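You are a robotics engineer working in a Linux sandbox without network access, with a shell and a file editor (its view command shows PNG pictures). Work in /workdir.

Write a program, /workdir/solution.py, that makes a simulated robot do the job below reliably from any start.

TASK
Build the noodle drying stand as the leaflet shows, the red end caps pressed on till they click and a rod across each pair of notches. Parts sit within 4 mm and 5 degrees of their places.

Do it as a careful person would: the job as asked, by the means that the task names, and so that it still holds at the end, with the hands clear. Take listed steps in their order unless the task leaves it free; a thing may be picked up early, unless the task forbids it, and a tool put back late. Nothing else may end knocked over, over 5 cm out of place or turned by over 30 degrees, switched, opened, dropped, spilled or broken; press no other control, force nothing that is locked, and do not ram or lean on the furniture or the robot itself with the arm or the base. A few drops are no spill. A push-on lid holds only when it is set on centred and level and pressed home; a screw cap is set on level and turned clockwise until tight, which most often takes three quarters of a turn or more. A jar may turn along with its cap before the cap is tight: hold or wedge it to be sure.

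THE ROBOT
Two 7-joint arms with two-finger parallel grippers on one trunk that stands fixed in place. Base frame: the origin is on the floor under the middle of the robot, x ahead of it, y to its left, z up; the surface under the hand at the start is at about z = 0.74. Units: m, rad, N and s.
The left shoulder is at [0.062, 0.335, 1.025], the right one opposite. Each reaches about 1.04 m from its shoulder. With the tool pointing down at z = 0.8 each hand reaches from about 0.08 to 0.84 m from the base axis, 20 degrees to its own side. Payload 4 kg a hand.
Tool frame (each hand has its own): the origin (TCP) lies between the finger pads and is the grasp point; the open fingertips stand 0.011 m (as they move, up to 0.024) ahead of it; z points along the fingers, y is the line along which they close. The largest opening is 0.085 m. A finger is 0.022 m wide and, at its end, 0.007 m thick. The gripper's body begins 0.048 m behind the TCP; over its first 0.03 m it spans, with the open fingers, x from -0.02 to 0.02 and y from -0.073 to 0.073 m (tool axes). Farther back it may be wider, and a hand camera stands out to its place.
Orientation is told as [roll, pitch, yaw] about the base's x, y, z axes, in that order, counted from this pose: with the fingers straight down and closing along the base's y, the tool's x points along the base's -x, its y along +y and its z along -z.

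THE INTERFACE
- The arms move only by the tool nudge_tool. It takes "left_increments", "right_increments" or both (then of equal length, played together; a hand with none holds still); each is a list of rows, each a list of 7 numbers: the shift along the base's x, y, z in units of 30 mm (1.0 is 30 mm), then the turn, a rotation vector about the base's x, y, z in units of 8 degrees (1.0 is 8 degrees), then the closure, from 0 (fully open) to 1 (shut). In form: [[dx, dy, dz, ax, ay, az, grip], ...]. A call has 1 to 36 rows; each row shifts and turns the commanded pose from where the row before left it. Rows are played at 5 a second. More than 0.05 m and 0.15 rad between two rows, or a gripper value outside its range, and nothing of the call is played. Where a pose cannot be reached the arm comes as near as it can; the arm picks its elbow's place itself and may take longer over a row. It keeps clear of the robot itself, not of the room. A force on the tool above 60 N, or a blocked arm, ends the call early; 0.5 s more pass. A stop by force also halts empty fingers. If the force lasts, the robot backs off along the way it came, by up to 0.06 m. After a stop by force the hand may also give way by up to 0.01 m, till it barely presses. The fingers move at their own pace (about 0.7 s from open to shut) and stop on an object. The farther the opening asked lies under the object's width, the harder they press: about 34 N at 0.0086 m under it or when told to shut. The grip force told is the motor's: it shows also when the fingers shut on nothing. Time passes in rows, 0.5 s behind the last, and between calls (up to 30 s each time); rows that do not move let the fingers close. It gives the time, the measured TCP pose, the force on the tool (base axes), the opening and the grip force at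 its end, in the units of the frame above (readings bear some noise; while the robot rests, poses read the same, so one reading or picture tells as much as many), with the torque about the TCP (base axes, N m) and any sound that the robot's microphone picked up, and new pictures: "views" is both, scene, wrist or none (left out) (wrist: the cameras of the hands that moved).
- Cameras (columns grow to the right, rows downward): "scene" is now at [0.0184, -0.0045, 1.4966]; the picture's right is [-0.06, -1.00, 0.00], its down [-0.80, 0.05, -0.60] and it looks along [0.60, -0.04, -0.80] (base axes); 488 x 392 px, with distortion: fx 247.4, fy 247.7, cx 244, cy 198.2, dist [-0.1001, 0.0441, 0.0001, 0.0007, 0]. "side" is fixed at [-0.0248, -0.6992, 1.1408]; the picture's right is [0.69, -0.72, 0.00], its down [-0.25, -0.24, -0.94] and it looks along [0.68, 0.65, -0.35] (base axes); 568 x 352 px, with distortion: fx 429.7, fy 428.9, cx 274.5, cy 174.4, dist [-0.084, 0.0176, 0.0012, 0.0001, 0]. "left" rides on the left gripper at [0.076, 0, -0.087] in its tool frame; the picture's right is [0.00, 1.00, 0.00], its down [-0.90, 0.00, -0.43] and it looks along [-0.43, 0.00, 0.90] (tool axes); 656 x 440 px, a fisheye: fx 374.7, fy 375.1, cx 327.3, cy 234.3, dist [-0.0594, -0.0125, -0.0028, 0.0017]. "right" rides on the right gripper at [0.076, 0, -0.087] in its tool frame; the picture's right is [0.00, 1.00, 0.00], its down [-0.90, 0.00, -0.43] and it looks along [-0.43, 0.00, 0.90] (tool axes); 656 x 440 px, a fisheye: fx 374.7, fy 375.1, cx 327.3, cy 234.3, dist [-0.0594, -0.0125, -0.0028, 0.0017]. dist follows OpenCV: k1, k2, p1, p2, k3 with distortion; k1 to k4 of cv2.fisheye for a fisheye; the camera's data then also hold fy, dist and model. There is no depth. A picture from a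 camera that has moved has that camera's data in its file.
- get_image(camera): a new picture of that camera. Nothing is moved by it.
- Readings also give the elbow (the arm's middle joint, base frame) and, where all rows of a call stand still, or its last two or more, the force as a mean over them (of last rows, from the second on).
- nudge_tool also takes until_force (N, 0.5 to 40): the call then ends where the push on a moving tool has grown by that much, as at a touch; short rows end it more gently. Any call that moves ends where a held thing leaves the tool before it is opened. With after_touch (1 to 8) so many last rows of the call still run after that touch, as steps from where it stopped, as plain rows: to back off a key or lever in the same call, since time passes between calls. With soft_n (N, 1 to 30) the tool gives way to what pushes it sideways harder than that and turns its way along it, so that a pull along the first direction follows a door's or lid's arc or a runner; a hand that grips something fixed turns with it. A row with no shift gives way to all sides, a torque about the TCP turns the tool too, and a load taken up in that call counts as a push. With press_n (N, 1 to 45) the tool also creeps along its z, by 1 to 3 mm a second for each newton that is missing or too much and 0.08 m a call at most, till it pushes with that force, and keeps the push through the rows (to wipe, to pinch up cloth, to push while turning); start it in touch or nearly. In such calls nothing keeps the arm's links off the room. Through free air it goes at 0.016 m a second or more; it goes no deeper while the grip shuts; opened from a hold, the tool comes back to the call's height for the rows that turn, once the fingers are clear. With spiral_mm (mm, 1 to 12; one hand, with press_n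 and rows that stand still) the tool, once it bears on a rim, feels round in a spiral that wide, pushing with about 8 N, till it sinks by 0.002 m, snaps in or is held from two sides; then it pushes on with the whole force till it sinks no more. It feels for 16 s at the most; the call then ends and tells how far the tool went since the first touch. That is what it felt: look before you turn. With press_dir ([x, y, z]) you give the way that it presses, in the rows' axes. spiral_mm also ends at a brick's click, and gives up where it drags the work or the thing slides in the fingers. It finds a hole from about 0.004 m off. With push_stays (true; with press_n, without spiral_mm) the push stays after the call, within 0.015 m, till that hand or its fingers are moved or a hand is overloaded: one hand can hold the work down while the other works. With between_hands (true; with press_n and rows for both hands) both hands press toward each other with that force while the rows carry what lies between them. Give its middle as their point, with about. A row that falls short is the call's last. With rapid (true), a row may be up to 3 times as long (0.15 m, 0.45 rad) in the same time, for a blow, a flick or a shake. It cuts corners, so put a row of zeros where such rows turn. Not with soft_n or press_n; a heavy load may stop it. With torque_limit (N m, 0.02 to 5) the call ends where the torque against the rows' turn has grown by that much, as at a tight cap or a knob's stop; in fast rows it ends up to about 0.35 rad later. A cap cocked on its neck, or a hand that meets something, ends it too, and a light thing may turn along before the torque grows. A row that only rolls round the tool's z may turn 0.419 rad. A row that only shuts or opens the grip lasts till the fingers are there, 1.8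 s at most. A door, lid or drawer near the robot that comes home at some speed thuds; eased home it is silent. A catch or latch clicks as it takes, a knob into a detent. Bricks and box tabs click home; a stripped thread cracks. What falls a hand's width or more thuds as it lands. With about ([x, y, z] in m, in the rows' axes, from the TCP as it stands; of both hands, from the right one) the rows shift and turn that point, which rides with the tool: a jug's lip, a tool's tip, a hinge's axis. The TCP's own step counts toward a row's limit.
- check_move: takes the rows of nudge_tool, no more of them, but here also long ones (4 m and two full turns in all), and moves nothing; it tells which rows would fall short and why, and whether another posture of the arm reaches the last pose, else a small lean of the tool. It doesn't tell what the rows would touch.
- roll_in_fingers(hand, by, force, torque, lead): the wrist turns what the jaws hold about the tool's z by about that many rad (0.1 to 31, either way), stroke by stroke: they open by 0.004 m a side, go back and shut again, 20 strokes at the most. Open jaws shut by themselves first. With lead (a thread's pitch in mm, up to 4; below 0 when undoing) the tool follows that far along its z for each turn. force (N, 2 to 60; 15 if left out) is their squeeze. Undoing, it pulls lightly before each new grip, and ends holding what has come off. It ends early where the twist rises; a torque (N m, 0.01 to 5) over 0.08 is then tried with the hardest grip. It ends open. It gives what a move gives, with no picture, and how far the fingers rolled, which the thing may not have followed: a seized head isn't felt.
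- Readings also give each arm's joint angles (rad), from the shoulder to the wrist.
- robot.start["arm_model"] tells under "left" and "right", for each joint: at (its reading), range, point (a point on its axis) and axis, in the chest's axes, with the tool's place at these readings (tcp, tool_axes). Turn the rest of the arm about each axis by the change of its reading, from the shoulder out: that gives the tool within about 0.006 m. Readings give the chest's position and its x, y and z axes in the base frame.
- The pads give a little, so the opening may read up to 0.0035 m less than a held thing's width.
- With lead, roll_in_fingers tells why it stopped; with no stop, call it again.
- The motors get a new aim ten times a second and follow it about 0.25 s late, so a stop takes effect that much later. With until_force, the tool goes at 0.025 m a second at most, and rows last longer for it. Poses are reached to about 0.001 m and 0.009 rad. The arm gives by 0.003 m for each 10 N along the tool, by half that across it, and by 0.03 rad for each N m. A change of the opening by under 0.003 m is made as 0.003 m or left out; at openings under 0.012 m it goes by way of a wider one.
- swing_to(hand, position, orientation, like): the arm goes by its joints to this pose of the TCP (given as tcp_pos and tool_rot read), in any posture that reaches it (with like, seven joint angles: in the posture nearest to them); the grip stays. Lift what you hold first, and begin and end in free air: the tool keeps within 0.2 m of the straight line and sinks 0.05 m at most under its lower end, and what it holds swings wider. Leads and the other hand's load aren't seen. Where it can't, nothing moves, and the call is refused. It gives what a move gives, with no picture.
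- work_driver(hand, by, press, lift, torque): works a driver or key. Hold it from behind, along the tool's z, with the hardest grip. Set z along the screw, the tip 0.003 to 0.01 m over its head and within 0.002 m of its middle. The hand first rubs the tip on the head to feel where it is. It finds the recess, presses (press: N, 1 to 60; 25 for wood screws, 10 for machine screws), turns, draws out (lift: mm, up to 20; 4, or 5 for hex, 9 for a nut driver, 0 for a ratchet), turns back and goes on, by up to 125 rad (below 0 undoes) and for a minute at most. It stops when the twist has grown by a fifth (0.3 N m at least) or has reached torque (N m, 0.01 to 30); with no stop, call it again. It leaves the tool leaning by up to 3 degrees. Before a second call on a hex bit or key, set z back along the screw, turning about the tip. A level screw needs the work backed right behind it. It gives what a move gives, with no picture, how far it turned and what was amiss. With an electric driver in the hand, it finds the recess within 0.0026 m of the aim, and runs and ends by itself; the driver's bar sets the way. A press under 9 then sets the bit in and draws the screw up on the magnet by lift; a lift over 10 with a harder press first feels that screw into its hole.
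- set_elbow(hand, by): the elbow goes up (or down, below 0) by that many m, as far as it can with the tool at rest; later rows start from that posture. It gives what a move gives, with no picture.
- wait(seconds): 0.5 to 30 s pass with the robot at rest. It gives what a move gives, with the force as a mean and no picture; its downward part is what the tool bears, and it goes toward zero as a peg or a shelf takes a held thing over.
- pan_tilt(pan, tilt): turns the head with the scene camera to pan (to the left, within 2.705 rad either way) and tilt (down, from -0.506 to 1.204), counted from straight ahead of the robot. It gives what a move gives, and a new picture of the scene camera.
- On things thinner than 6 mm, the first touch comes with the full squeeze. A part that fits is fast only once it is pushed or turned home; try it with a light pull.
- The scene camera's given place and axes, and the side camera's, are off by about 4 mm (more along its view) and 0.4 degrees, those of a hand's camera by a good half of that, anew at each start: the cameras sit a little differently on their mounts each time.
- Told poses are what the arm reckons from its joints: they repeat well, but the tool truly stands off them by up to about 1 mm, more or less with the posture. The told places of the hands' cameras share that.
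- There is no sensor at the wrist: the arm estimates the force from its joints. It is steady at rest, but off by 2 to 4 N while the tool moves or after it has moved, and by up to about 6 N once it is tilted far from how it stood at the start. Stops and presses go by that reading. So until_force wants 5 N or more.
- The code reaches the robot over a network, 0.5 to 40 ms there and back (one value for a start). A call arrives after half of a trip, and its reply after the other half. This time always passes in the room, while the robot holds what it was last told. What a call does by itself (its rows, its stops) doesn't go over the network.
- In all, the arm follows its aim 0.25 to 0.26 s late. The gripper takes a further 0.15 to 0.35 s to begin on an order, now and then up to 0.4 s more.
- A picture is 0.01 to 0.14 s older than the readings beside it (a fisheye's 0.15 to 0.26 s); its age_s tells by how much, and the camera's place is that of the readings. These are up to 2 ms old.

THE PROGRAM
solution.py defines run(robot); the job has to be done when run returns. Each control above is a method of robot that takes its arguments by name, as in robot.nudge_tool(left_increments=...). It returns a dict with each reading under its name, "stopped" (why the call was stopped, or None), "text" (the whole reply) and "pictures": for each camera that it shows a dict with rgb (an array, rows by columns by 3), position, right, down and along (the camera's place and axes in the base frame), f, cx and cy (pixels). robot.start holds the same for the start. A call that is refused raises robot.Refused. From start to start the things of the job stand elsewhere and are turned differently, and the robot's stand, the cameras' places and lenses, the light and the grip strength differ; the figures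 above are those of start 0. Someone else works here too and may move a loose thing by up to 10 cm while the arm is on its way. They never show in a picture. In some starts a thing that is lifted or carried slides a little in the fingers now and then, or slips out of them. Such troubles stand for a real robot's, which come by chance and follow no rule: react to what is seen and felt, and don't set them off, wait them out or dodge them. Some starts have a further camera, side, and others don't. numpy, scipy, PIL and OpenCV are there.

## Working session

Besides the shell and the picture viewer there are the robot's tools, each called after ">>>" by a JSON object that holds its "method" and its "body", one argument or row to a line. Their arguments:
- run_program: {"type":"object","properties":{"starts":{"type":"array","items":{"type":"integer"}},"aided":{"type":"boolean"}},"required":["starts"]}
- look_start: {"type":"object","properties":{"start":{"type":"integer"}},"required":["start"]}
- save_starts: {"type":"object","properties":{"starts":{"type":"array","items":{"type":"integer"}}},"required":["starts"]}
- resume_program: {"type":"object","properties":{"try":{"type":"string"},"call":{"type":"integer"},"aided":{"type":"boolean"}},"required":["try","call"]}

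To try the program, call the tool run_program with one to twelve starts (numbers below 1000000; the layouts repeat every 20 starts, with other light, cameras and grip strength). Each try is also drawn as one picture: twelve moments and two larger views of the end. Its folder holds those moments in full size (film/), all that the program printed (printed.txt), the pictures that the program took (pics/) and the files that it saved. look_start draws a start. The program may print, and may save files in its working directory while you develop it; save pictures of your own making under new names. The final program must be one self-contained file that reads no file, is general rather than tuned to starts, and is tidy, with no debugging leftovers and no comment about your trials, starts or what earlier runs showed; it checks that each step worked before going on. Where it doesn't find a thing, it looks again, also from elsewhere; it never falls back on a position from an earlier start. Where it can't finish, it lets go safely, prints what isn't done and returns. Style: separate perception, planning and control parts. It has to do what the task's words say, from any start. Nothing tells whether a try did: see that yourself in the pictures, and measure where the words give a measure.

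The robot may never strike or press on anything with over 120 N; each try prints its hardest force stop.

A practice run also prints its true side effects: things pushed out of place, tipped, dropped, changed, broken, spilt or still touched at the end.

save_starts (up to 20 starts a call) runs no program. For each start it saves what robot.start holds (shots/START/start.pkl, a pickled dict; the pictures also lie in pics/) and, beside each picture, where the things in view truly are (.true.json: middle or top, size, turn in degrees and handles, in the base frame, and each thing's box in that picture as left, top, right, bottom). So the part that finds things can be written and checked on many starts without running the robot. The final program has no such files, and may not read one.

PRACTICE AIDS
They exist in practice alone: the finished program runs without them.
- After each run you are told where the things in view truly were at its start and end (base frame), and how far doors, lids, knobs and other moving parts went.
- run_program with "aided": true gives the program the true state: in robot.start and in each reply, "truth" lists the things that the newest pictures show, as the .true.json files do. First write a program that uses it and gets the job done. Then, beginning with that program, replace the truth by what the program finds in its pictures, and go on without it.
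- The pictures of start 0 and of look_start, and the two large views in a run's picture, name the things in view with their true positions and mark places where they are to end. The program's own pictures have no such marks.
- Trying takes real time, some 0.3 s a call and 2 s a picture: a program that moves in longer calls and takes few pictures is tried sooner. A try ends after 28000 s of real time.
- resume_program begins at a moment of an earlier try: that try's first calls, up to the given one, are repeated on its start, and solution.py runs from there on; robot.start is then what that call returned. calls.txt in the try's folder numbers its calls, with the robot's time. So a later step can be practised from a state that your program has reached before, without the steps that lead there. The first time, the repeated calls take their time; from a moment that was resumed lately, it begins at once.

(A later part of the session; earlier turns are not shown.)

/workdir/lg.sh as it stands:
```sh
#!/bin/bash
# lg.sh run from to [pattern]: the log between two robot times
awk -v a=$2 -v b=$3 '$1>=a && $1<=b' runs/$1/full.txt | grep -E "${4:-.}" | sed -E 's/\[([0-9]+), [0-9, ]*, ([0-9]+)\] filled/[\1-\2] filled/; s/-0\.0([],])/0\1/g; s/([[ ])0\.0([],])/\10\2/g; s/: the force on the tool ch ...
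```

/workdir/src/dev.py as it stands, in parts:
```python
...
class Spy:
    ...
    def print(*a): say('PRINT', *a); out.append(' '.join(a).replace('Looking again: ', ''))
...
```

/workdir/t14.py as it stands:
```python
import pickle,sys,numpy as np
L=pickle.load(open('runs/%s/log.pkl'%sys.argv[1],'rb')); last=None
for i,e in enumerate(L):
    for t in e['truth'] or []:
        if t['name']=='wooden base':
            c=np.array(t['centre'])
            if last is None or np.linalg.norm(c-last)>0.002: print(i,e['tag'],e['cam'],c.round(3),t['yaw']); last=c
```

>>> {"method": "run_program", "body": {
  "starts": [601,602,604,605,607,608,610,611,612,613,614,615],
  "aided": true
}}

```text
start 601: the program ran to its end; ended at 974 s after 510 calls; force stops 0; side effects: none; picture: runs/033_start601/film.png
truly, at the start (base frame, m): wooden base middle [0.582, -0.04, 0.755], turned -94.0 degrees; post middle [0.658, -0.337, 0.831], turned -90.0 degrees; post middle [0.603, -0.337, 0.831], turned -90.0 degrees; post middle [0.548, -0.337, 0.831], turned -90.0 degrees; post middle [0.493, -0.337, 0.831], turned -90.0 degrees; notched rail middle [0.457, -0.049, 0.75], turned -89.0 degrees; notched rail middle [0.39, -0.083, 0.75], turned -90.0 degrees; noodle rod middle [0.526, 0.132, 0.758], turned -90.0 degrees; noodle rod middle [0.533, 0.17, 0.758], turned -90.0 degrees; noodle rod middle [0.533, 0.206, 0.758], turned -90.0 degrees; noodle rod middle [0.533, 0.24, 0.758], turned -90.0 degrees; noodle rod middle [0.515, 0.277, 0.758], turned -89.0 degrees; noodle rod middle [0.593, 0.34, 0.746], turned -93.0 degrees; red end cap middle [0.744, -0.334, 0.751], turned -53.0 degrees; red end cap middle [0.615, -0.221, 0.751], turned -91.0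 degrees; red end cap middle [0.55, -0.22, 0.751], turned -88.0 degrees
truly, at the end (base frame, m): wooden base middle [0.582, -0.04, 0.755], turned -94.0 degrees; post middle [0.513, -0.157, 0.836], turned -94.0 degrees; post middle [0.633, -0.166, 0.836], turned -94.0 degrees; post middle [0.532, 0.086, 0.836], turned -95.0 degrees; post middle [0.652, 0.077, 0.836], turned -95.0 degrees; notched rail middle [0.522, -0.035, 0.905], turned -94.0 degrees; notched rail middle [0.642, -0.044, 0.905], turned -95.0 degrees; noodle rod middle [0.586, 0.014, 0.913], turned -95.0 degrees; noodle rod middle [0.583, -0.022, 0.913], turned -95.0 degrees; noodle rod middle [0.589, 0.05, 0.913], turned -94.0 degrees; noodle rod middle [0.58, -0.058, 0.913], turned -95.0 degrees; noodle rod middle [0.575, -0.13, 0.913], turned -94.0 degrees; noodle rod middle [0.578, -0.094, 0.913], turned -94.0 degrees; red end cap middle [0.633, -0.166, 0.926], turned 2.0 degrees; red end cap middle [0.513, -0.157, 0.926], turned -95.0 degrees; red end cap middle [0.531, 0.086, 0.926], turned -92.0 degrees
a cap slipped out of the fingers. | a rod slipped out of the fingers. | the fingers met something on their way to a rod. | The stand is built. cpu 214 pics 156

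start 602: the program ran to its end; ended at 736 s after 423 calls; force stops 0; side effects: none; picture: runs/033_start602/film.png
truly, at the start (base frame, m): wooden base middle [0.628, 0.004, 0.755], turned -91.0 degrees; post middle [0.708, -0.287, 0.831], turned -90.0 degrees; post middle [0.653, -0.287, 0.831], turned -90.0 degrees; post middle [0.598, -0.287, 0.831], turned -90.0 degrees; post middle [0.543, -0.287, 0.831], turned -90.0 degrees; notched rail middle [0.508, 0.011, 0.75], turned -86.0 degrees; notched rail middle [0.452, -0.008, 0.75], turned -87.0 degrees; noodle rod middle [0.583, 0.184, 0.758], turned -90.0 degrees; noodle rod middle [0.583, 0.22, 0.758], turned -90.0 degrees; noodle rod middle [0.583, 0.256, 0.758], turned -90.0 degrees; noodle rod middle [0.583, 0.29, 0.758], turned -90.0 degrees; noodle rod middle [0.583, 0.328, 0.758], turned -90.0 degrees; noodle rod middle [0.56, 0.402, 0.746], turned -91.0 degrees; red end cap middle [0.651, -0.224, 0.751], turned -32.0 degrees; red end cap middle [0.599, -0.178, 0.751], turned 57.0 degrees; red end cap middle [0.55, -0.187, 0.751], turned -89.0 degrees
truly, at the end (base frame, m): wooden base middle [0.629, 0.005, 0.755], turned -91.0 degrees; post middle [0.57, 0.127, 0.836], turned -114.0 degrees; post middle [0.69, 0.126, 0.836], turned -91.0 degrees; post middle [0.687, -0.118, 0.836], turned 134.0 degrees; post middle [0.567, -0.116, 0.836], turned -83.0 degrees; notched rail middle [0.569, 0.006, 0.905], turned -91.0 degrees; notched rail middle [0.689, 0.004, 0.905], turned -91.0 degrees; noodle rod middle [0.631, 0.095, 0.913], turned -91.0 degrees; noodle rod middle [0.63, 0.058, 0.913], turned -91.0 degrees; noodle rod middle [0.628, 0.022, 0.913], turned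 -91.0 degrees; noodle rod middle [0.628, -0.014, 0.913], turned -91.0 degrees; noodle rod middle [0.627, -0.049, 0.913], turned -91.0 degrees; noodle rod middle [0.627, -0.085, 0.913], turned -91.0 degrees; red end cap middle [0.687, -0.118, 0.926], turned -33.0 degrees; red end cap middle [0.69, 0.125, 0.926], turned 42.0 degrees; red end cap middle [0.57, 0.127, 0.926], turned -59.0 degrees
a post slipped out of the fingers. | The stand is built. cpu 127 pics 123

start 604: the program ran to its end; ended at 717 s after 397 calls; force stops 0; side effects: none; picture: runs/033_start604/film.png
truly, at the start (base frame, m): wooden base middle [0.537, -0.036, 0.755], turned -93.0 degrees; post middle [0.608, -0.337, 0.831], turned -90.0 degrees; post middle [0.553, -0.337, 0.831], turned -90.0 degrees; post middle [0.498, -0.337, 0.831], turned -90.0 degrees; post middle [0.443, -0.337, 0.831], turned -90.0 degrees; notched rail middle [0.409, -0.051, 0.75], turned -93.0 degrees; notched rail middle [0.332, -0.008, 0.75], turned -90.0 degrees; noodle rod middle [0.483, 0.134, 0.758], turned -90.0 degrees; noodle rod middle [0.471, 0.169, 0.758], turned -91.0 degrees; noodle rod middle [0.483, 0.206, 0.758], turned -90.0 degrees; noodle rod middle [0.483, 0.24, 0.758], turned -90.0 degrees; noodle rod middle [0.483, 0.278, 0.758], turned -90.0 degrees; noodle rod middle [0.506, 0.352, 0.746], turned -101.0 degrees; red end cap middle [0.613, -0.263, 0.751], turned 108.0 degrees; red end cap middle [0.568, -0.268, 0.751], turned -69.0 degrees; red end cap middle [0.478, -0.266, 0.751], turned 166.0 degrees
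truly, at the end (base frame, m): wooden base middle [0.543, -0.03, 0.755], turned -94.0 degrees; post middle [0.475, -0.148, 0.836], turned -87.0 degrees; post middle [0.61, 0.088, 0.836], turned -87.0 degrees; post middle [0.49, 0.095, 0.836], turned -87.0 degrees; post middle [0.595, -0.156, 0.836], turned -88.0 degrees; notched rail middle [0.602, -0.034, 0.905], turned -94.0 degrees; notched rail middle [0.483, -0.027, 0.905], turned -94.0 degrees; noodle rod middle [0.546, 0.023, 0.913], turned -94.0 degrees; noodle rod middle [0.549, 0.059, 0.913], turned -93.0 degrees; noodle rod middle [0.544, -0.012, 0.913], turned -93.0 degrees; noodle rod middle [0.541, -0.049, 0.913], turned -93.0 degrees; noodle rod middle [0.538, -0.085, 0.913], turned -93.0 degrees; noodle rod middle [0.537, -0.121, 0.913], turned -93.0 degrees; red end cap middle [0.49, 0.095, 0.926], turned 134.0 degrees; red end cap middle [0.595, -0.156, 0.926], turned -73.0 degrees; red end cap middle [0.61, 0.088, 0.926], turned 162.0 degrees
The stand is built. cpu 113 pics 110

start 605: the program ran to its end; ended at 688 s after 390 calls; force stops 0; side effects: none; picture: runs/033_start605/film.png
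truly, at the start (base frame, m): wooden base middle [0.434, 0.011, 0.755], turned -88.0 degrees; post middle [0.508, -0.287, 0.831], turned -90.0 degrees; post middle [0.453, -0.287, 0.831], turned -90.0 degrees; post middle [0.398, -0.287, 0.831], turned -90.0 degrees; post middle [0.343, -0.287, 0.831], turned -90.0 degrees; notched rail middle [0.301, -0.012, 0.75], turned -88.0 degrees; notched rail middle [0.247, 0.038, 0.75], turned 91.0 degrees; noodle rod middle [0.383, 0.184, 0.758], turned -90.0 degrees; noodle rod middle [0.375, 0.22, 0.758], turned -90.0 degrees; noodle rod middle [0.383, 0.256, 0.758], turned -90.0 degrees; noodle rod middle [0.383, 0.29, 0.758], turned -90.0 degrees; noodle rod middle [0.366, 0.327, 0.758], turned -89.0 degrees; noodle rod middle [0.392, 0.397, 0.746], turned -98.0 degrees; red end cap middle [0.632, -0.241, 0.751], turned -24.0 degrees; red end cap middle [0.271, -0.216, 0.751], turned -81.0 degrees; red end cap middle [0.358, -0.191, 0.751], turned -137.0 degrees
truly, at the end (base frame, m): wooden base middle [0.436, 0.012, 0.755], turned -87.0 degrees; post middle [0.491, 0.136, 0.836], turned -88.0 degrees; post middle [0.37, 0.131, 0.836], turned -87.0 degrees; post middle [0.501, -0.107, 0.836], turned -87.0 degrees; post middle [0.381, -0.113, 0.836], turned -79.0 degrees; notched rail middle [0.496, 0.014, 0.905], turned -88.0 degrees; notched rail middle [0.376, 0.009, 0.905], turned 93.0 degrees; noodle rod middle [0.434, 0.029, 0.913], turned -88.0 degrees; noodle rod middle [0.431, 0.102, 0.913], turned -88.0 degrees; noodle rod middle [0.433, 0.065, 0.913], turned -87.0 degrees; noodle rod middle [0.437, -0.006, 0.913], turned -88.0 degrees; noodle rod middle [0.438, -0.043, 0.913], turned -88.0 degrees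; noodle rod middle [0.439, -0.079, 0.913], turned -88.0 degrees; red end cap middle [0.501, -0.107, 0.926], turned -22.0 degrees; red end cap middle [0.381, -0.113, 0.926], turned 12.0 degrees; red end cap middle [0.37, 0.131, 0.926], turned -164.0 degrees
The stand is built. cpu 130 pics 112

start 607: the program ran to its end; ended at 1012 s after 551 calls; force stops 0; side effects: none; picture: runs/033_start607/film.png
truly, at the start (base frame, m): wooden base middle [0.477, -0.096, 0.755], turned -87.0 degrees; post middle [0.558, -0.387, 0.831], turned -90.0 degrees; post middle [0.503, -0.387, 0.831], turned -90.0 degrees; post middle [0.448, -0.387, 0.831], turned -90.0 degrees; post middle [0.393, -0.387, 0.831], turned -90.0 degrees; notched rail middle [0.355, -0.084, 0.75], turned -92.0 degrees; notched rail middle [0.301, -0.111, 0.75], turned -86.0 degrees; noodle rod middle [0.433, 0.084, 0.758], turned -90.0 degrees; noodle rod middle [0.433, 0.12, 0.758], turned -90.0 degrees; noodle rod middle [0.426, 0.154, 0.758], turned -90.0 degrees; noodle rod middle [0.433, 0.19, 0.758], turned -90.0 degrees; noodle rod middle [0.417, 0.227, 0.758], turned -90.0 degrees; noodle rod middle [0.431, 0.304, 0.746], turned -86.0 degrees; red end cap middle [0.562, -0.427, 0.751], turned -82.0 degrees; red end cap middle [0.498, -0.313, 0.751], turned -9.0 degrees; red end cap middle [0.344, -0.312, 0.751], turned -75.0 degrees
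truly, at the end (base frame, m): wooden base middle [0.477, -0.096, 0.755], turned -87.0 degrees; post middle [0.543, -0.215, 0.836], turned -87.0 degrees; post middle [0.531, 0.029, 0.836], turned -87.0 degrees; post middle [0.411, 0.022, 0.836], turned -87.0 degrees; post middle [0.423, -0.221, 0.836], turned -87.0 degrees; notched rail middle [0.417, -0.099, 0.905], turned -87.0 degrees; notched rail middle [0.537, -0.094, 0.905], turned -87.0 degrees; noodle rod middle [0.472, -0.007, 0.913], turned -87.0 degrees; noodle rod middle [0.474, -0.043, 0.913], turned -87.0 degrees; noodle rod middle [0.477, -0.078, 0.913], turned -87.0 degrees; noodle rod middle [0.477, -0.114, 0.913], turned -87.0 degrees; noodle rod middle [0.479, -0.15, 0.913], turned -87.0 degrees; noodle rod middle [0.48, -0.186, 0.913], turned -87.0 degrees; red end cap middle [0.531, 0.029, 0.926], turned -78.0 degrees; red end cap middle [0.411, 0.022, 0.926], turned -7.0 degrees; red end cap middle [0.423, -0.221, 0.926], turned -72.0 degrees
a rail slipped out of the fingers. | a cap slipped out of the fingers. | a rod is not where it was. | The stand is built. cpu 186 pics 168

start 608: the program ran to its end; ended at 720 s after 428 calls; force stops 0; side effects: none; picture: runs/033_start608/film.png
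truly, at the start (base frame, m): wooden base middle [0.536, -0.169, 0.755], turned -90.0 degrees; post middle [0.608, -0.437, 0.831], turned -90.0 degrees; post middle [0.553, -0.437, 0.831], turned -90.0 degrees; post middle [0.498, -0.437, 0.831], turned -90.0 degrees; post middle [0.443, -0.437, 0.831], turned -90.0 degrees; notched rail middle [0.408, -0.155, 0.75], turned -87.0 degrees; notched rail middle [0.34, -0.135, 0.75], turned -92.0 degrees; noodle rod middle [0.483, 0.034, 0.758], turned -90.0 degrees; noodle rod middle [0.474, 0.069, 0.758], turned -89.0 degrees; noodle rod middle [0.483, 0.106, 0.758], turned -90.0 degrees; noodle rod middle [0.483, 0.14, 0.758], turned -90.0 degrees; noodle rod middle [0.483, 0.178, 0.758], turned -90.0 degrees; noodle rod middle [0.458, 0.255, 0.746], turned -74.0 degrees; red end cap middle [0.624, -0.375, 0.751], turned -102.0 degrees; red end cap middle [0.556, -0.374, 0.751], turned -88.0 degrees; red end cap middle [0.383, -0.336, 0.751], turned -94.0 degrees
truly, at the end (base frame, m): wooden base middle [0.536, -0.169, 0.755], turned -90.0 degrees; post middle [0.475, -0.291, 0.836], turned -90.0 degrees; post middle [0.476, -0.047, 0.836], turned -100.0 degrees; post middle [0.596, -0.047, 0.836], turned -90.0 degrees; post middle [0.596, -0.291, 0.836], turned -90.0 degrees; notched rail middle [0.596, -0.169, 0.905], turned -90.0 degrees; notched rail middle [0.476, -0.169, 0.905], turned -90.0 degrees; noodle rod middle [0.536, -0.078, 0.913], turned -90.0 degrees; noodle rod middle [0.537, -0.115, 0.913], turned -90.0 degrees; noodle rod middle [0.536, -0.15, 0.913], turned -90.0 degrees; noodle rod middle [0.535, -0.187, 0.913], turned -90.0 degrees; noodle rod middle [0.536, -0.259, 0.913], turned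 -90.0 degrees; noodle rod middle [0.535, -0.223, 0.913], turned -90.0 degrees; red end cap middle [0.596, -0.291, 0.926], turned -73.0 degrees; red end cap middle [0.596, -0.047, 0.926], turned -88.0 degrees; red end cap middle [0.476, -0.291, 0.928], turned -125.0 degrees
a rail is not where it was. | The stand is built. cpu 93 pics 128

start 610: the program ran to its end; ended at 632 s after 397 calls; force stops 0; side effects: none; picture: runs/033_start610/film.png
truly, at the start (base frame, m): wooden base middle [0.493, -0.085, 0.755], turned -90.0 degrees; post middle [0.558, -0.387, 0.831], turned -90.0 degrees; post middle [0.503, -0.387, 0.831], turned -90.0 degrees; post middle [0.448, -0.387, 0.831], turned -90.0 degrees; post middle [0.393, -0.387, 0.831], turned -90.0 degrees; notched rail middle [0.361, -0.109, 0.75], turned -86.0 degrees; notched rail middle [0.295, -0.092, 0.75], turned -95.0 degrees; noodle rod middle [0.433, 0.084, 0.758], turned -90.0 degrees; noodle rod middle [0.433, 0.12, 0.758], turned -90.0 degrees; noodle rod middle [0.449, 0.156, 0.758], turned -90.0 degrees; noodle rod middle [0.433, 0.19, 0.758], turned -90.0 degrees; noodle rod middle [0.433, 0.228, 0.758], turned -90.0 degrees; noodle rod middle [0.458, 0.304, 0.746], turned -110.0 degrees; red end cap middle [0.702, -0.384, 0.751], turned 163.0 degrees; red end cap middle [0.467, -0.302, 0.751], turned 15.0 degrees; red end cap middle [0.419, -0.284, 0.751], turned 116.0 degrees
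truly, at the end (base frame, m): wooden base middle [0.493, -0.085, 0.755], turned -90.0 degrees; post middle [0.553, -0.206, 0.836], turned -91.0 degrees; post middle [0.553, 0.038, 0.836], turned -90.0 degrees; post middle [0.433, 0.037, 0.836], turned -90.0 degrees; post middle [0.433, -0.206, 0.836], turned -90.0 degrees; notched rail middle [0.553, -0.085, 0.905], turned -90.0 degrees; notched rail middle [0.433, -0.084, 0.905], turned -90.0 degrees; noodle rod middle [0.492, 0.005, 0.913], turned -90.0 degrees; noodle rod middle [0.493, -0.031, 0.913], turned -90.0 degrees; noodle rod middle [0.493, -0.067, 0.913], turned -90.0 degrees; noodle rod middle [0.492, -0.102, 0.913], turned -90.0 degrees; noodle rod middle [0.493, -0.139, 0.913], turned -90.0 degrees; noodle rod middle [0.493, -0.174, 0.913], turned -90.0 degrees; red end cap middle [0.433, 0.037, 0.928], turned 164.0 degrees; red end cap middle [0.553, 0.037, 0.928], turned -15.0 degrees; red end cap middle [0.553, -0.206, 0.926], turned 86.0 degrees
a cap is not where it was. | The stand is built. cpu 70 pics 122

start 611: the program ran to its end; ended at 642 s after 390 calls; force stops 0; side effects: none; picture: runs/033_start611/film.png
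truly, at the start (base frame, m): wooden base middle [0.538, 0.066, 0.755], turned -93.0 degrees; post middle [0.608, -0.237, 0.831], turned -90.0 degrees; post middle [0.553, -0.237, 0.831], turned -90.0 degrees; post middle [0.498, -0.237, 0.831], turned -90.0 degrees; post middle [0.443, -0.237, 0.831], turned -90.0 degrees; notched rail middle [0.399, 0.045, 0.75], turned -90.0 degrees; notched rail middle [0.344, 0.048, 0.75], turned -93.0 degrees; noodle rod middle [0.483, 0.234, 0.758], turned -90.0 degrees; noodle rod middle [0.483, 0.27, 0.758], turned -90.0 degrees; noodle rod middle [0.483, 0.306, 0.758], turned -90.0 degrees; noodle rod middle [0.492, 0.342, 0.758], turned -90.0 degrees; noodle rod middle [0.481, 0.376, 0.758], turned -90.0 degrees; noodle rod middle [0.494, 0.457, 0.746], turned -93.0 degrees; red end cap middle [0.57, -0.183, 0.751], turned -100.0 degrees; red end cap middle [0.479, -0.128, 0.751], turned 31.0 degrees; red end cap middle [0.346, -0.139, 0.751], turned 7.0 degrees
truly, at the end (base frame, m): wooden base middle [0.538, 0.066, 0.755], turned -93.0 degrees; post middle [0.471, -0.053, 0.836], turned -93.0 degrees; post middle [0.605, 0.184, 0.836], turned -78.0 degrees; post middle [0.591, -0.06, 0.836], turned -93.0 degrees; post middle [0.485, 0.191, 0.836], turned -93.0 degrees; notched rail middle [0.597, 0.062, 0.905], turned -93.0 degrees; notched rail middle [0.478, 0.069, 0.905], turned -94.0 degrees; noodle rod middle [0.542, 0.155, 0.913], turned -94.0 degrees; noodle rod middle [0.54, 0.12, 0.913], turned -93.0 degrees; noodle rod middle [0.539, 0.084, 0.913], turned -93.0 degrees; noodle rod middle [0.537, 0.047, 0.913], turned -94.0 degrees; noodle rod middle [0.534, 0.012, 0.913], turned -93.0 degrees; noodle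 rod middle [0.532, -0.025, 0.913], turned -93.0 degrees; red end cap middle [0.591, -0.06, 0.926], turned -104.0 degrees; red end cap middle [0.485, 0.191, 0.926], turned 57.0 degrees; red end cap middle [0.605, 0.183, 0.926], turned 4.0 degrees
The stand is built. cpu 105 pics 110

start 612: the program ran to its end; ended at 710 s after 415 calls; force stops 0; side effects: none; picture: runs/033_start612/film.png
truly, at the start (base frame, m): wooden base middle [0.483, -0.122, 0.755], turned -95.0 degrees; post middle [0.558, -0.387, 0.831], turned -90.0 degrees; post middle [0.503, -0.387, 0.831], turned -90.0 degrees; post middle [0.448, -0.387, 0.831], turned -90.0 degrees; post middle [0.393, -0.387, 0.831], turned -90.0 degrees; notched rail middle [0.33, -0.089, 0.75], turned -92.0 degrees; notched rail middle [0.285, -0.054, 0.75], turned 90.0 degrees; noodle rod middle [0.429, 0.082, 0.758], turned -90.0 degrees; noodle rod middle [0.433, 0.12, 0.758], turned -90.0 degrees; noodle rod middle [0.433, 0.156, 0.758], turned -90.0 degrees; noodle rod middle [0.433, 0.19, 0.758], turned -90.0 degrees; noodle rod middle [0.433, 0.228, 0.758], turned -90.0 degrees; noodle rod middle [0.484, 0.315, 0.746], turned -100.0 degrees; red end cap middle [0.636, -0.364, 0.751], turned -41.0 degrees; red end cap middle [0.545, -0.315, 0.751], turned -102.0 degrees; red end cap middle [0.462, -0.305, 0.751], turned -105.0 degrees
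truly, at the end (base frame, m): wooden base middle [0.485, -0.12, 0.755], turned -95.0 degrees; post middle [0.535, -0.247, 0.836], turned -95.0 degrees; post middle [0.555, -0.004, 0.836], turned -87.0 degrees; post middle [0.435, 0.007, 0.836], turned -94.0 degrees; post middle [0.415, -0.237, 0.836], turned -95.0 degrees; notched rail middle [0.425, -0.115, 0.905], turned -95.0 degrees; notched rail middle [0.545, -0.125, 0.905], turned 85.0 degrees; noodle rod middle [0.49, -0.067, 0.913], turned -95.0 degrees; noodle rod middle [0.492, -0.031, 0.913], turned -95.0 degrees; noodle rod middle [0.487, -0.102, 0.913], turned -95.0 degrees; noodle rod middle [0.484, -0.138, 0.913], turned -95.0 degrees; noodle rod middle [0.478, -0.21, 0.913], turned -95.0 degrees; noodle rod middle [0.481, -0.174, 0.913], turned 85.0 degrees; red end cap middle [0.555, -0.004, 0.926], turned -76.0 degrees; red end cap middle [0.535, -0.247, 0.926], turned -106.0 degrees; red end cap middle [0.435, 0.007, 0.926], turned -110.0 degrees
The stand is built. cpu 103 pics 124

start 613: the program ran to its end; ended at 762 s after 402 calls; force stops 0; side effects: none; picture: runs/033_start613/film.png
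truly, at the start (base frame, m): wooden base middle [0.594, 0.005, 0.755], turned -89.0 degrees; post middle [0.658, -0.287, 0.831], turned -90.0 degrees; post middle [0.603, -0.287, 0.831], turned -90.0 degrees; post middle [0.548, -0.287, 0.831], turned -90.0 degrees; post middle [0.493, -0.287, 0.831], turned -90.0 degrees; notched rail middle [0.462, -0.052, 0.75], turned -96.0 degrees; notched rail middle [0.4, 0.01, 0.75], turned -90.0 degrees; noodle rod middle [0.533, 0.184, 0.758], turned -90.0 degrees; noodle rod middle [0.533, 0.22, 0.758], turned -90.0 degrees; noodle rod middle [0.602, 0.254, 0.758], turned -93.0 degrees; noodle rod middle [0.533, 0.29, 0.758], turned -90.0 degrees; noodle rod middle [0.533, 0.328, 0.758], turned -90.0 degrees; noodle rod middle [0.622, 0.401, 0.746], turned -88.0 degrees; red end cap middle [0.631, -0.223, 0.751], turned 122.0 degrees; red end cap middle [0.53, -0.19, 0.751], turned -70.0 degrees; red end cap middle [0.439, -0.231, 0.751], turned 2.0 degrees
truly, at the end (base frame, m): wooden base middle [0.595, 0.004, 0.755], turned -88.0 degrees; post middle [0.539, -0.119, 0.836], turned -79.0 degrees; post middle [0.532, 0.125, 0.836], turned -89.0 degrees; post middle [0.652, 0.128, 0.836], turned -81.0 degrees; post middle [0.659, -0.116, 0.836], turned -89.0 degrees; notched rail middle [0.656, 0.006, 0.905], turned 92.0 degrees; notched rail middle [0.536, 0.003, 0.905], turned -88.0 degrees; noodle rod middle [0.593, 0.095, 0.913], turned -88.0 degrees; noodle rod middle [0.594, 0.059, 0.913], turned -88.0 degrees; noodle rod middle [0.595, 0.023, 0.913], turned -88.0 degrees; noodle rod middle [0.595, -0.013, 0.913], turned -88.0 degrees; noodle rod middle [0.597, -0.05, 0.913], turned -88.0 degrees; noodle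 rod middle [0.598, -0.086, 0.913], turned -88.0 degrees; red end cap middle [0.539, -0.119, 0.926], turned 123.0 degrees; red end cap middle [0.532, 0.124, 0.926], turned -69.0 degrees; red end cap middle [0.659, -0.116, 0.928], turned 4.0 degrees
a rail is not where it was. | The stand is built. cpu 185 pics 122

start 614: the program ran to its end; ended at 606 s after 387 calls; force stops 0; side effects: none; picture: runs/033_start614/film.png
truly, at the start (base frame, m): wooden base middle [0.483, 0.003, 0.755], turned -90.0 degrees; post middle [0.558, -0.287, 0.831], turned -90.0 degrees; post middle [0.503, -0.287, 0.831], turned -90.0 degrees; post middle [0.448, -0.287, 0.831], turned -90.0 degrees; post middle [0.393, -0.287, 0.831], turned -90.0 degrees; notched rail middle [0.356, 0.001, 0.75], turned -87.0 degrees; notched rail middle [0.296, 0.027, 0.75], turned -93.0 degrees; noodle rod middle [0.433, 0.184, 0.758], turned -90.0 degrees; noodle rod middle [0.455, 0.22, 0.758], turned -89.0 degrees; noodle rod middle [0.433, 0.256, 0.758], turned -90.0 degrees; noodle rod middle [0.433, 0.29, 0.758], turned -90.0 degrees; noodle rod middle [0.454, 0.326, 0.758], turned -91.0 degrees; noodle rod middle [0.455, 0.395, 0.746], turned -90.0 degrees; red end cap middle [0.513, -0.332, 0.751], turned 124.0 degrees; red end cap middle [0.486, -0.218, 0.751], turned -114.0 degrees; red end cap middle [0.347, -0.179, 0.751], turned 86.0 degrees
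truly, at the end (base frame, m): wooden base middle [0.483, 0.003, 0.755], turned -90.0 degrees; post middle [0.543, -0.119, 0.836], turned -90.0 degrees; post middle [0.543, 0.125, 0.836], turned -90.0 degrees; post middle [0.423, 0.125, 0.836], turned -90.0 degrees; post middle [0.423, -0.119, 0.836], turned -89.0 degrees; notched rail middle [0.544, 0.003, 0.905], turned -90.0 degrees; notched rail middle [0.423, 0.003, 0.905], turned -90.0 degrees; noodle rod middle [0.484, 0.093, 0.913], turned -90.0 degrees; noodle rod middle [0.484, 0.057, 0.913], turned -90.0 degrees; noodle rod middle [0.484, 0.021, 0.913], turned -90.0 degrees; noodle rod middle [0.483, -0.015, 0.913], turned -90.0 degrees; noodle rod middle [0.482, -0.051, 0.913], turned 90.0 degrees; noodle rod middle [0.484, -0.087, 0.913], turned -90.0 degrees; red end cap middle [0.543, 0.125, 0.928], turned 125.0 degrees; red end cap middle [0.423, 0.125, 0.926], turned -113.0 degrees; red end cap middle [0.543, -0.119, 0.926], turned 87.0 degrees
The stand is built. cpu 75 pics 111

start 615: the program ran to its end; ended at 704 s after 428 calls; force stops 0; side effects: none; picture: runs/033_start615/film.png
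truly, at the start (base frame, m): wooden base middle [0.481, -0.137, 0.755], turned -89.0 degrees; post middle [0.558, -0.437, 0.831], turned -90.0 degrees; post middle [0.503, -0.437, 0.831], turned -90.0 degrees; post middle [0.448, -0.437, 0.831], turned -90.0 degrees; post middle [0.393, -0.437, 0.831], turned -90.0 degrees; notched rail middle [0.352, -0.271, 0.75], turned -90.0 degrees; notched rail middle [0.3, -0.069, 0.75], turned -85.0 degrees; noodle rod middle [0.433, 0.034, 0.758], turned -90.0 degrees; noodle rod middle [0.447, 0.07, 0.758], turned -91.0 degrees; noodle rod middle [0.433, 0.106, 0.758], turned -90.0 degrees; noodle rod middle [0.433, 0.14, 0.758], turned -90.0 degrees; noodle rod middle [0.433, 0.178, 0.758], turned -90.0 degrees; noodle rod middle [0.372, 0.24, 0.746], turned -91.0 degrees; red end cap middle [0.671, -0.415, 0.751], turned -97.0 degrees; red end cap middle [0.513, -0.347, 0.751], turned 87.0 degrees; red end cap middle [0.433, -0.373, 0.751], turned 14.0 degrees
truly, at the end (base frame, m): wooden base middle [0.481, -0.137, 0.755], turned -89.0 degrees; post middle [0.543, -0.258, 0.836], turned -89.0 degrees; post middle [0.538, -0.014, 0.836], turned -89.0 degrees; post middle [0.418, -0.017, 0.836], turned -89.0 degrees; post middle [0.423, -0.26, 0.836], turned -89.0 degrees; notched rail middle [0.421, -0.138, 0.905], turned -89.0 degrees; notched rail middle [0.54, -0.136, 0.905], turned -89.0 degrees; noodle rod middle [0.479, -0.047, 0.913], turned -89.0 degrees; noodle rod middle [0.48, -0.119, 0.913], turned -89.0 degrees; noodle rod middle [0.481, -0.155, 0.913], turned -89.0 degrees; noodle rod middle [0.481, -0.191, 0.913], turned -89.0 degrees; noodle rod middle [0.482, -0.227, 0.913], turned -89.0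 degrees; noodle rod middle [0.48, -0.083, 0.913], turned -89.0 degrees; red end cap middle [0.543, -0.258, 0.926], turned -65.0 degrees; red end cap middle [0.423, -0.26, 0.926], turned 122.0 degrees; red end cap middle [0.538, -0.014, 0.926], turned 15.0 degrees
a cap is not where it was. | The stand is built. cpu 85 pics 129
```

```bash
cd /workdir && ls runs/033_start604; python - <<'E'
import glob,re
for f in sorted(glob.glob('runs/033_*/full.txt')):
    L=open(f).read().split('\n'); out=[]; tag=''
    for i,l in enumerate(L):
        m=re.search(r'look \d+ hover (\w+)',l)
        if m: tag=m.group(1)
        if '  lower ' in l:
            dt=float(L[i-1].split()[0])-float(L[i-2].split()[0])
            sp=re.search(r'(left|right) 3 \[',L[i-1])
            if sp or 'False' in l: out.append('%s %s %.0fs %s'%(tag,'spiral' if sp else '',dt,l.split('lower')[1]))
    print(f[9:17],' ;'.join(out))
E
python t14.py 033_start604
```

```text
calls.txt
film
film.png
full.txt
log.pkl
pics
printed.txt
solution.py
start601 
start602 post3 spiral 18s  True off [0.3, 0.8, -1.6]
start604 post1 spiral 18s  True off [-0.1, 1.9, -1.1] ;post0 spiral 18s  True off [1.2, 1.2, -1.6] ;post2 spiral 18s  True off [0.6, 1.5, -1.3] ;post3 spiral 19s  True off [1.0, 0.5, -1.1]
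start605 post3 spiral 17s  False off [1.8, 0.7, 23.5] ;post3 spiral 18s  True off [0.7, 0.1, -2.5]
start607 
start608 
start610 
start611 
start612 post0 spiral 19s  True off [1.3, 0.8, -1.7]
start613 post0 spiral 19s  True off [1.3, 0.3, -4.9] ;post3 spiral 19s  True off [1.3, 0.5, -2.8]
start614 
start615 
0 survey left [ 0.537 -0.036  0.755] -93.0
29 done right [ 0.538 -0.032  0.755] -94.0
34 done right [ 0.54  -0.03   0.755] -94.0
39 done right [ 0.543 -0.03   0.755] -94.0
```

```bash
cd /workdir && grep -B12 -A3 "met something" runs/033_start601/full.txt | cut -c1-220; cat t10.py | head -20
```

```text
 794.7 c435   check_seat rod 0.85 0.89 n287 [0.4, -0.2, -0.1] rot 0.4 
 794.7 c435   check_seat rod 0.74 0.92 n257 [-0.3, 0.3, 0.1] rot 0.2 
 794.7 c435   check_seat rod 0.81 0.84 n232 [-0.1, 0.6, 0.4] rot 0.1 
 794.7 c435   check_seat rod 0.83 0.77 n277 [0.4, 0.3, 0.3] rot 0.2 
 794.7 c435 SURVEY 3.6s True [119, 120, 121, 122, 123, 124, 125, 126, 127, 128] filled 15 lacking [0, 0, 0, 0] [('rod', [0.596, 0.135, 0.757], -0.0)]
 794.7 c435   choose 12.3s 8
 794.7 c435 PICK left rod [0.596, 0.135, 0.757] [-1.0, 0.001, -0.0] at [0.584, 0.139, 0.773] lean [-0.25, 0.0] yaw -0.0 out [0.0, 0.012, 0.048] q [-0.6, 0.4, -0.4, 1.2, 0.2, 1.6, 1.9]
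 827.2 c439   look 129 pick rod left
 827.2 c439   grasp rod 0.98 0.90 n82 [0.1, -0.6, -0.4] rot 0.2 terr [-0.6, 0.2, -1.2] tilt 90
 828.2 c441   look 130 pick rod left
 828.2 c441   grasp rod 0.97 0.94 n81 [0.4, 0.2, -0.0] rot 0.1 terr [-0.3, 0.4, -1.2] tilt 90
 830.6 c442     left 11 [0.5843, 0.1408, 0.7831] F [-0.5, -0.7, 2.0] w 0.0248 stopped in row 9 (left hand): the force on the tool changed by as much 
 830.6 c442 PRINT Looking again: the fingers met something on their way to a rod.
 843.4 c447   look 131 survey left
 845.5 c449   look 132 survey left
 849.3 c451   look 133 survey left
import re,glob,numpy as np,collections
R=collections.defaultdict(list)
for f in sorted(glob.glob('runs/02[2-9]_*/full.txt')):
    kind=None
    for l in open(f):
        m=re.search(r'look (\d+) hover (\D+)',l)
        if m: idx,kind=m.group(1),m.group(2)
        m=re.search(r'load ([\d.]+) ([\d.]+) n(\d+) (\[.*?\]) rot (\S+) (?:terr (\[.*?\]))?',l)
        if m: R[kind].append((f[5:-9],idx,float(m[1]),float(m[2]),int(m[3]),eval(m[4]),eval(m[6]) if m[6] else None))
for k,r in R.items():
    s=np.array([0.6*x[2]+0.4*x[3] for x in r]); print(k,len(r),'support pct',np.percentile(s,[0,2,10,50,90]).round(2),'ends',np.percentile([x[3] for x in r],[0,2,10,50]).round(2),'n',np.percentile([x[4] for x in r],[0,10,50]))
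    for x in sorted(r,key=lambda x:0.6*x[2]+0.4*x[3])[:7]: print('   ',x)
```

```bash
cd /workdir && ./lg.sh 033_start604 95 290 | grep -v "choose\|PICK\|check_seat" | cut -c1-150 | head -90
```

```text
  97.0 c47   look 20 pick post right
  97.0 c47   grasp post 0.95 0.83 n90 [-0.2, -0.9, -0.1] rot 0.1 terr [-0.4, -1.6, 0.2] tilt 0
  97.9 c49   look 21 pick post right
  97.9 c49   grasp post 0.96 0.78 n90 [-0.1, 0, -0.1] rot 0.0 terr [-0.5, -1.6, 0.1] tilt 0
 100.4 c50     right 10 [0.4979, -0.3391, 0.8847] F [-0.9, 0.6, 1.0] w 0.0293  
 104.7 c52     right 12 [0.4971, -0.3391, 0.918] F [0.2, 0.3, -0.1] w 0.0161  
 109.0 c55   look 22 hover post1 right
 109.0 c55   load 0.91 0.90 n95 [0.2, 0.5, 0] rot 0.1 terr [-0.4, -1.1, 0.1] tilt 1 0.1s
 109.0 c55   refit_stand base 0.99 0.98 n186 [-0.5, -1.5, 0.7] rot 0.3 terr [-0.2, -1.9, -0.2] tilt 0
 110.3 c57   look 23 hover post1 right
 110.3 c57   load 0.94 0.80 n94 [0.2, -0.1, 0] rot -0.1 terr [0.2, -1.8, 0.2] tilt 0 0.2s
 110.3 c57   refit_stand base 0.99 0.98 n177 [-0.1, 0.3, 0] rot 0.1 terr [-0.3, -1.5, -0.2] tilt 0
 110.3 c57   lined up at [0.482, 0.088, 0.89] lean [-0.01, 0] yaw -2.7
 113.1 c59     right 12 [0.4822, 0.0895, 0.9133] F [-0.8, -0.3, 1.2] w 0.0161 stopped in row 6 (right hand)
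 131.6 c60     right 3 [0.482, 0.0899, 0.8887] F [-0.5, 0, 9.8] w 0.0161  
 131.6 c60   lower True off [-0.1, 1.9, -1.1]
 135.4 c64   look 24 done right
 135.4 c64   refit_stand base 0.95 0.86 n268 [-0.5, 2.2, 0.2] rot 0.6 terr [0.2, -0.3, 0] tilt 0
 145.4 c66   look 25 pick post right
 145.4 c66   grasp post 0.96 0.71 n90 [-0.8, -0.7, -0.1] rot 0.2 terr [-0.6, -1.2, 0.2] tilt 0
 146.3 c68   look 26 pick post right
 146.3 c68   grasp post 0.87 0.78 n90 [-0.3, -0.2, -0.2] rot 0.1 terr [-0.9, -1.4, 0] tilt 0
 149.1 c69     right 11 [0.5497, -0.34, 0.8835] F [-1.7, -0.6, 0.4] w 0.0288  
 153.3 c71     right 12 [0.5507, -0.3404, 0.9169] F [-1.9, -1.2, -0.9] w 0.0161  
 157.4 c74   look 27 hover post0 right
 157.4 c74   load 0.91 0.79 n110 [-0.1, 0.8, 0] rot 0.2 terr [0.1, -1.2, -0.8] tilt 1 0.1s
 157.4 c74   refit_stand base 0.98 0.97 n97 [1.0, -0.5, 0.1] rot 0.1 terr [1.2, -0.8, 0.1] tilt 0
 158.7 c76   look 28 hover post0 right
 158.7 c76   load 0.92 0.79 n110 [0.2, 0.1, 0] rot 0.1 terr [0, -1.2, -0.3] tilt 0 0.1s
 158.7 c76   refit_stand base 0.98 0.97 n95 [-0.8, 0.3, 0] rot 0.1 terr [0.4, -0.6, 0.1] tilt 0
 158.7 c76   lined up at [0.601, 0.082, 0.889] lean [0.1, -0.22] yaw -2.7
 161.7 c78     right 12 [0.6018, 0.083, 0.9126] F [-2.3, -0.6, 0.3] w 0.0161 stopped in row 7 (right hand)
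 180.2 c79     right 3 [0.6018, 0.0832, 0.8876] F [-2.4, 0.1, 8.9] w 0.0161  
 180.2 c79   lower True off [1.2, 1.2, -1.6]
 184.0 c83   look 29 done right
 184.0 c83   refit_stand base 0.87 0.74 n159 [2.5, 3.1, 0.2] rot 0.3 terr [0.9, -0.5, 0.2] tilt 0
 188.2 c85   look 30 pick post right
 188.2 c85   grasp post 0.89 0.91 n90 [0, -1.0, 0] rot 0.0 terr [-0.3, -1.5, 0.3] tilt 0
 189.2 c87   look 31 pick post right
 189.2 c87   grasp post 0.91 0.76 n90 [-0.2, 0, -0.1] rot 0.1 terr [-0.5, -1.5, 0.3] tilt 0
 191.9 c88     right 11 [0.4428, -0.3385, 0.8851] F [-1.0, -0.5, 0.3] w 0.0288  
 196.3 c90     right 12 [0.4425, -0.3384, 0.9185] F [-2.7, 0, 0.2] w 0.0161  
 199.8 c93   look 32 hover post2 right
 199.8 c93   load 0.94 0.85 n97 [0, 0.7, 0] rot -0.0 terr [-1.0, -1.8, 0.3] tilt 0 0.2s
 199.8 c93   refit_stand base 0.97 0.93 n241 [-0.1, -1.2, 0.1] rot 0.2 terr [0.8, -1.7, 0.3] tilt 0
 201.1 c95   look 33 hover post2 right
 201.1 c95   load 0.92 0.85 n97 [0.1, 0.1, 0] rot 0.0 terr [-0.2, -1.4, 0.4] tilt 0 0.2s
 201.1 c95   refit_stand base 0.94 0.97 n185 [0.3, 0.1, 0] rot 0.0 terr [1.1, -1.6, 0.2] tilt 0
 201.1 c95   lined up at [0.591, -0.159, 0.89] lean [0, 0] yaw -2.7
 204.1 c97     right 12 [0.5904, -0.1575, 0.9135] F [-0.7, -1.5, 0.2] w 0.0161 stopped in row 7 (right hand)
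 222.6 c98     right 3 [0.5911, -0.1572, 0.8891] F [-2.8, -0.2, 8.8] w 0.0161  
 222.6 c98   lower True off [0.6, 1.5, -1.3]
 226.4 c102   look 34 done right
 226.4 c102   refit_stand base 0.93 0.91 n266 [1.5, 2.3, -0.3] rot 0.2 terr [0.6, -1.3, -0.1] tilt 0
 229.6 c104   look 35 pick post right
 229.6 c104   grasp post 0.89 0.86 n90 [-0.5, -0.8, -0.2] rot 0.1 terr [-0.4, -1.6, 0.2] tilt 0
 230.5 c106   look 36 pick post right
 230.5 c106   grasp post 0.84 0.91 n90 [0, 0, 0] rot 0.0 terr [-0.4, -1.6, 0.2] tilt 0
 233.1 c107     right 10 [0.6081, -0.3384, 0.8841] F [-1.8, -0.6, 1.1] w 0.0288  
 237.3 c109     right 12 [0.6085, -0.3386, 0.918] F [-1.5, -0.8, 0.4] w 0.0161  
 240.6 c112   look 37 hover post3 right
 240.6 c112   load 0.89 0.88 n90 [0, 0.6, 0] rot 0.1 terr [-0.5, -1.3, -0.3] tilt 1 0.3s
 240.6 c112   refit_stand base 0.89 0.87 n255 [0, 0.5, 0.3] rot 0.2 terr [0.6, -0.8, 0.2] tilt 0
 242.1 c114   look 38 hover post3 right
 242.1 c114   load 0.91 0.88 n90 [-0.4, 0.3, 0] rot 0.1 terr [-0.8, -2.2, -0.2] tilt 0 0.3s
 242.1 c114   refit_stand base 0.93 0.94 n219 [-0.5, -0.8, 0.1] rot 0.1 terr [0.1, -1.6, 0.3] tilt 0
 242.1 c114   lined up at [0.472, -0.148, 0.889] lean [-0.01, 0] yaw -2.7
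 245.1 c116     right 13 [0.4723, -0.1483, 0.9124] F [-2.4, -1.0, -0.4] w 0.0161 stopped in row 7 (right hand)
 263.6 c117     right 3 [0.4733, -0.1476, 0.8883] F [-1.9, -3.4, 7.4] w 0.0161  
 263.6 c117   lower True off [1.0, 0.5, -1.1]
 267.4 c121   look 39 done right
 267.4 c121   refit_stand base 0.91 0.92 n284 [3.6, -0.3, 0] rot 0.1 terr [0.7, -1.9, 0.3] tilt 0
 272.7 c124   look 40 pick rail right
 272.7 c124   grasp rail 0.98 0.69 n100 [0.4, 0.3, 0.4] rot 0.3 terr [1.3, 0.2, 0.2] tilt 0
 273.7 c126   look 41 pick rail right
 273.7 c126   grasp rail 0.97 0.60 n72 [0.2, -0.2, 0] rot 0.1 terr [1.5, 0, 0.2] tilt 0
 276.2 c127     right 10 [0.4098, -0.0505, 0.7677] F [-0.6, -1.1, 1.0] w 0.0348  
 278.8 c129     right 3 [0.4093, -0.0507, 0.7764] F [-1.4, -0.5, -1.0] w 0.022  
 283.3 c132   look 42 hover rail0 right
 283.3 c132   load 0.89 0.62 n53 [0, 0.6, 0] rot 0.0 terr [0.7, 0.1, 0.8] tilt 0 0.2s
 283.3 c132   refit_stand base 0.95 0.96 n184 [-0.6, 0.6, -0.1] rot 0.2 terr [0.2, -1.2, 0.2] tilt 0
 284.6 c134   look 43 hover rail0 right
 284.6 c134   load 0.93 0.65 n53 [-0.1, 0.1, 0.1] rot -0.0 terr [1.4, 0.1, 0.3] tilt 0 0.2s
 284.6 c134   refit_stand base 0.97 0.97 n151 [0.1, -0.5, -0.2] rot 0.0 terr [0.3, -1.8, 0] tilt 0
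 284.6 c134   lined up at [0.603, -0.036, 0.923] lean [0.01, 0] yaw -1.6
 289.3 c136     right 15 [0.6023, -0.0357, 0.9228] F [-1.6, 0.3, 2.6] w 0.022  
 289.3 c136   lower True off [-0.4, -0.1, 0.3]
```

```bash
cd /workdir && ls runs/025_start540/film; python -c "
from PIL import Image
im=Image.open('runs/025_start540/film.png'); print(im.size)"
```

```text
00_0s.png
01_29s.png
02_54s.png
03_108s.png
04_144s.png
05_204s.png
06_268s.png
07_370s.png
08_458s.png
09_635s.png
10_747s.png
11_859s.png
(1280, 1000)
```

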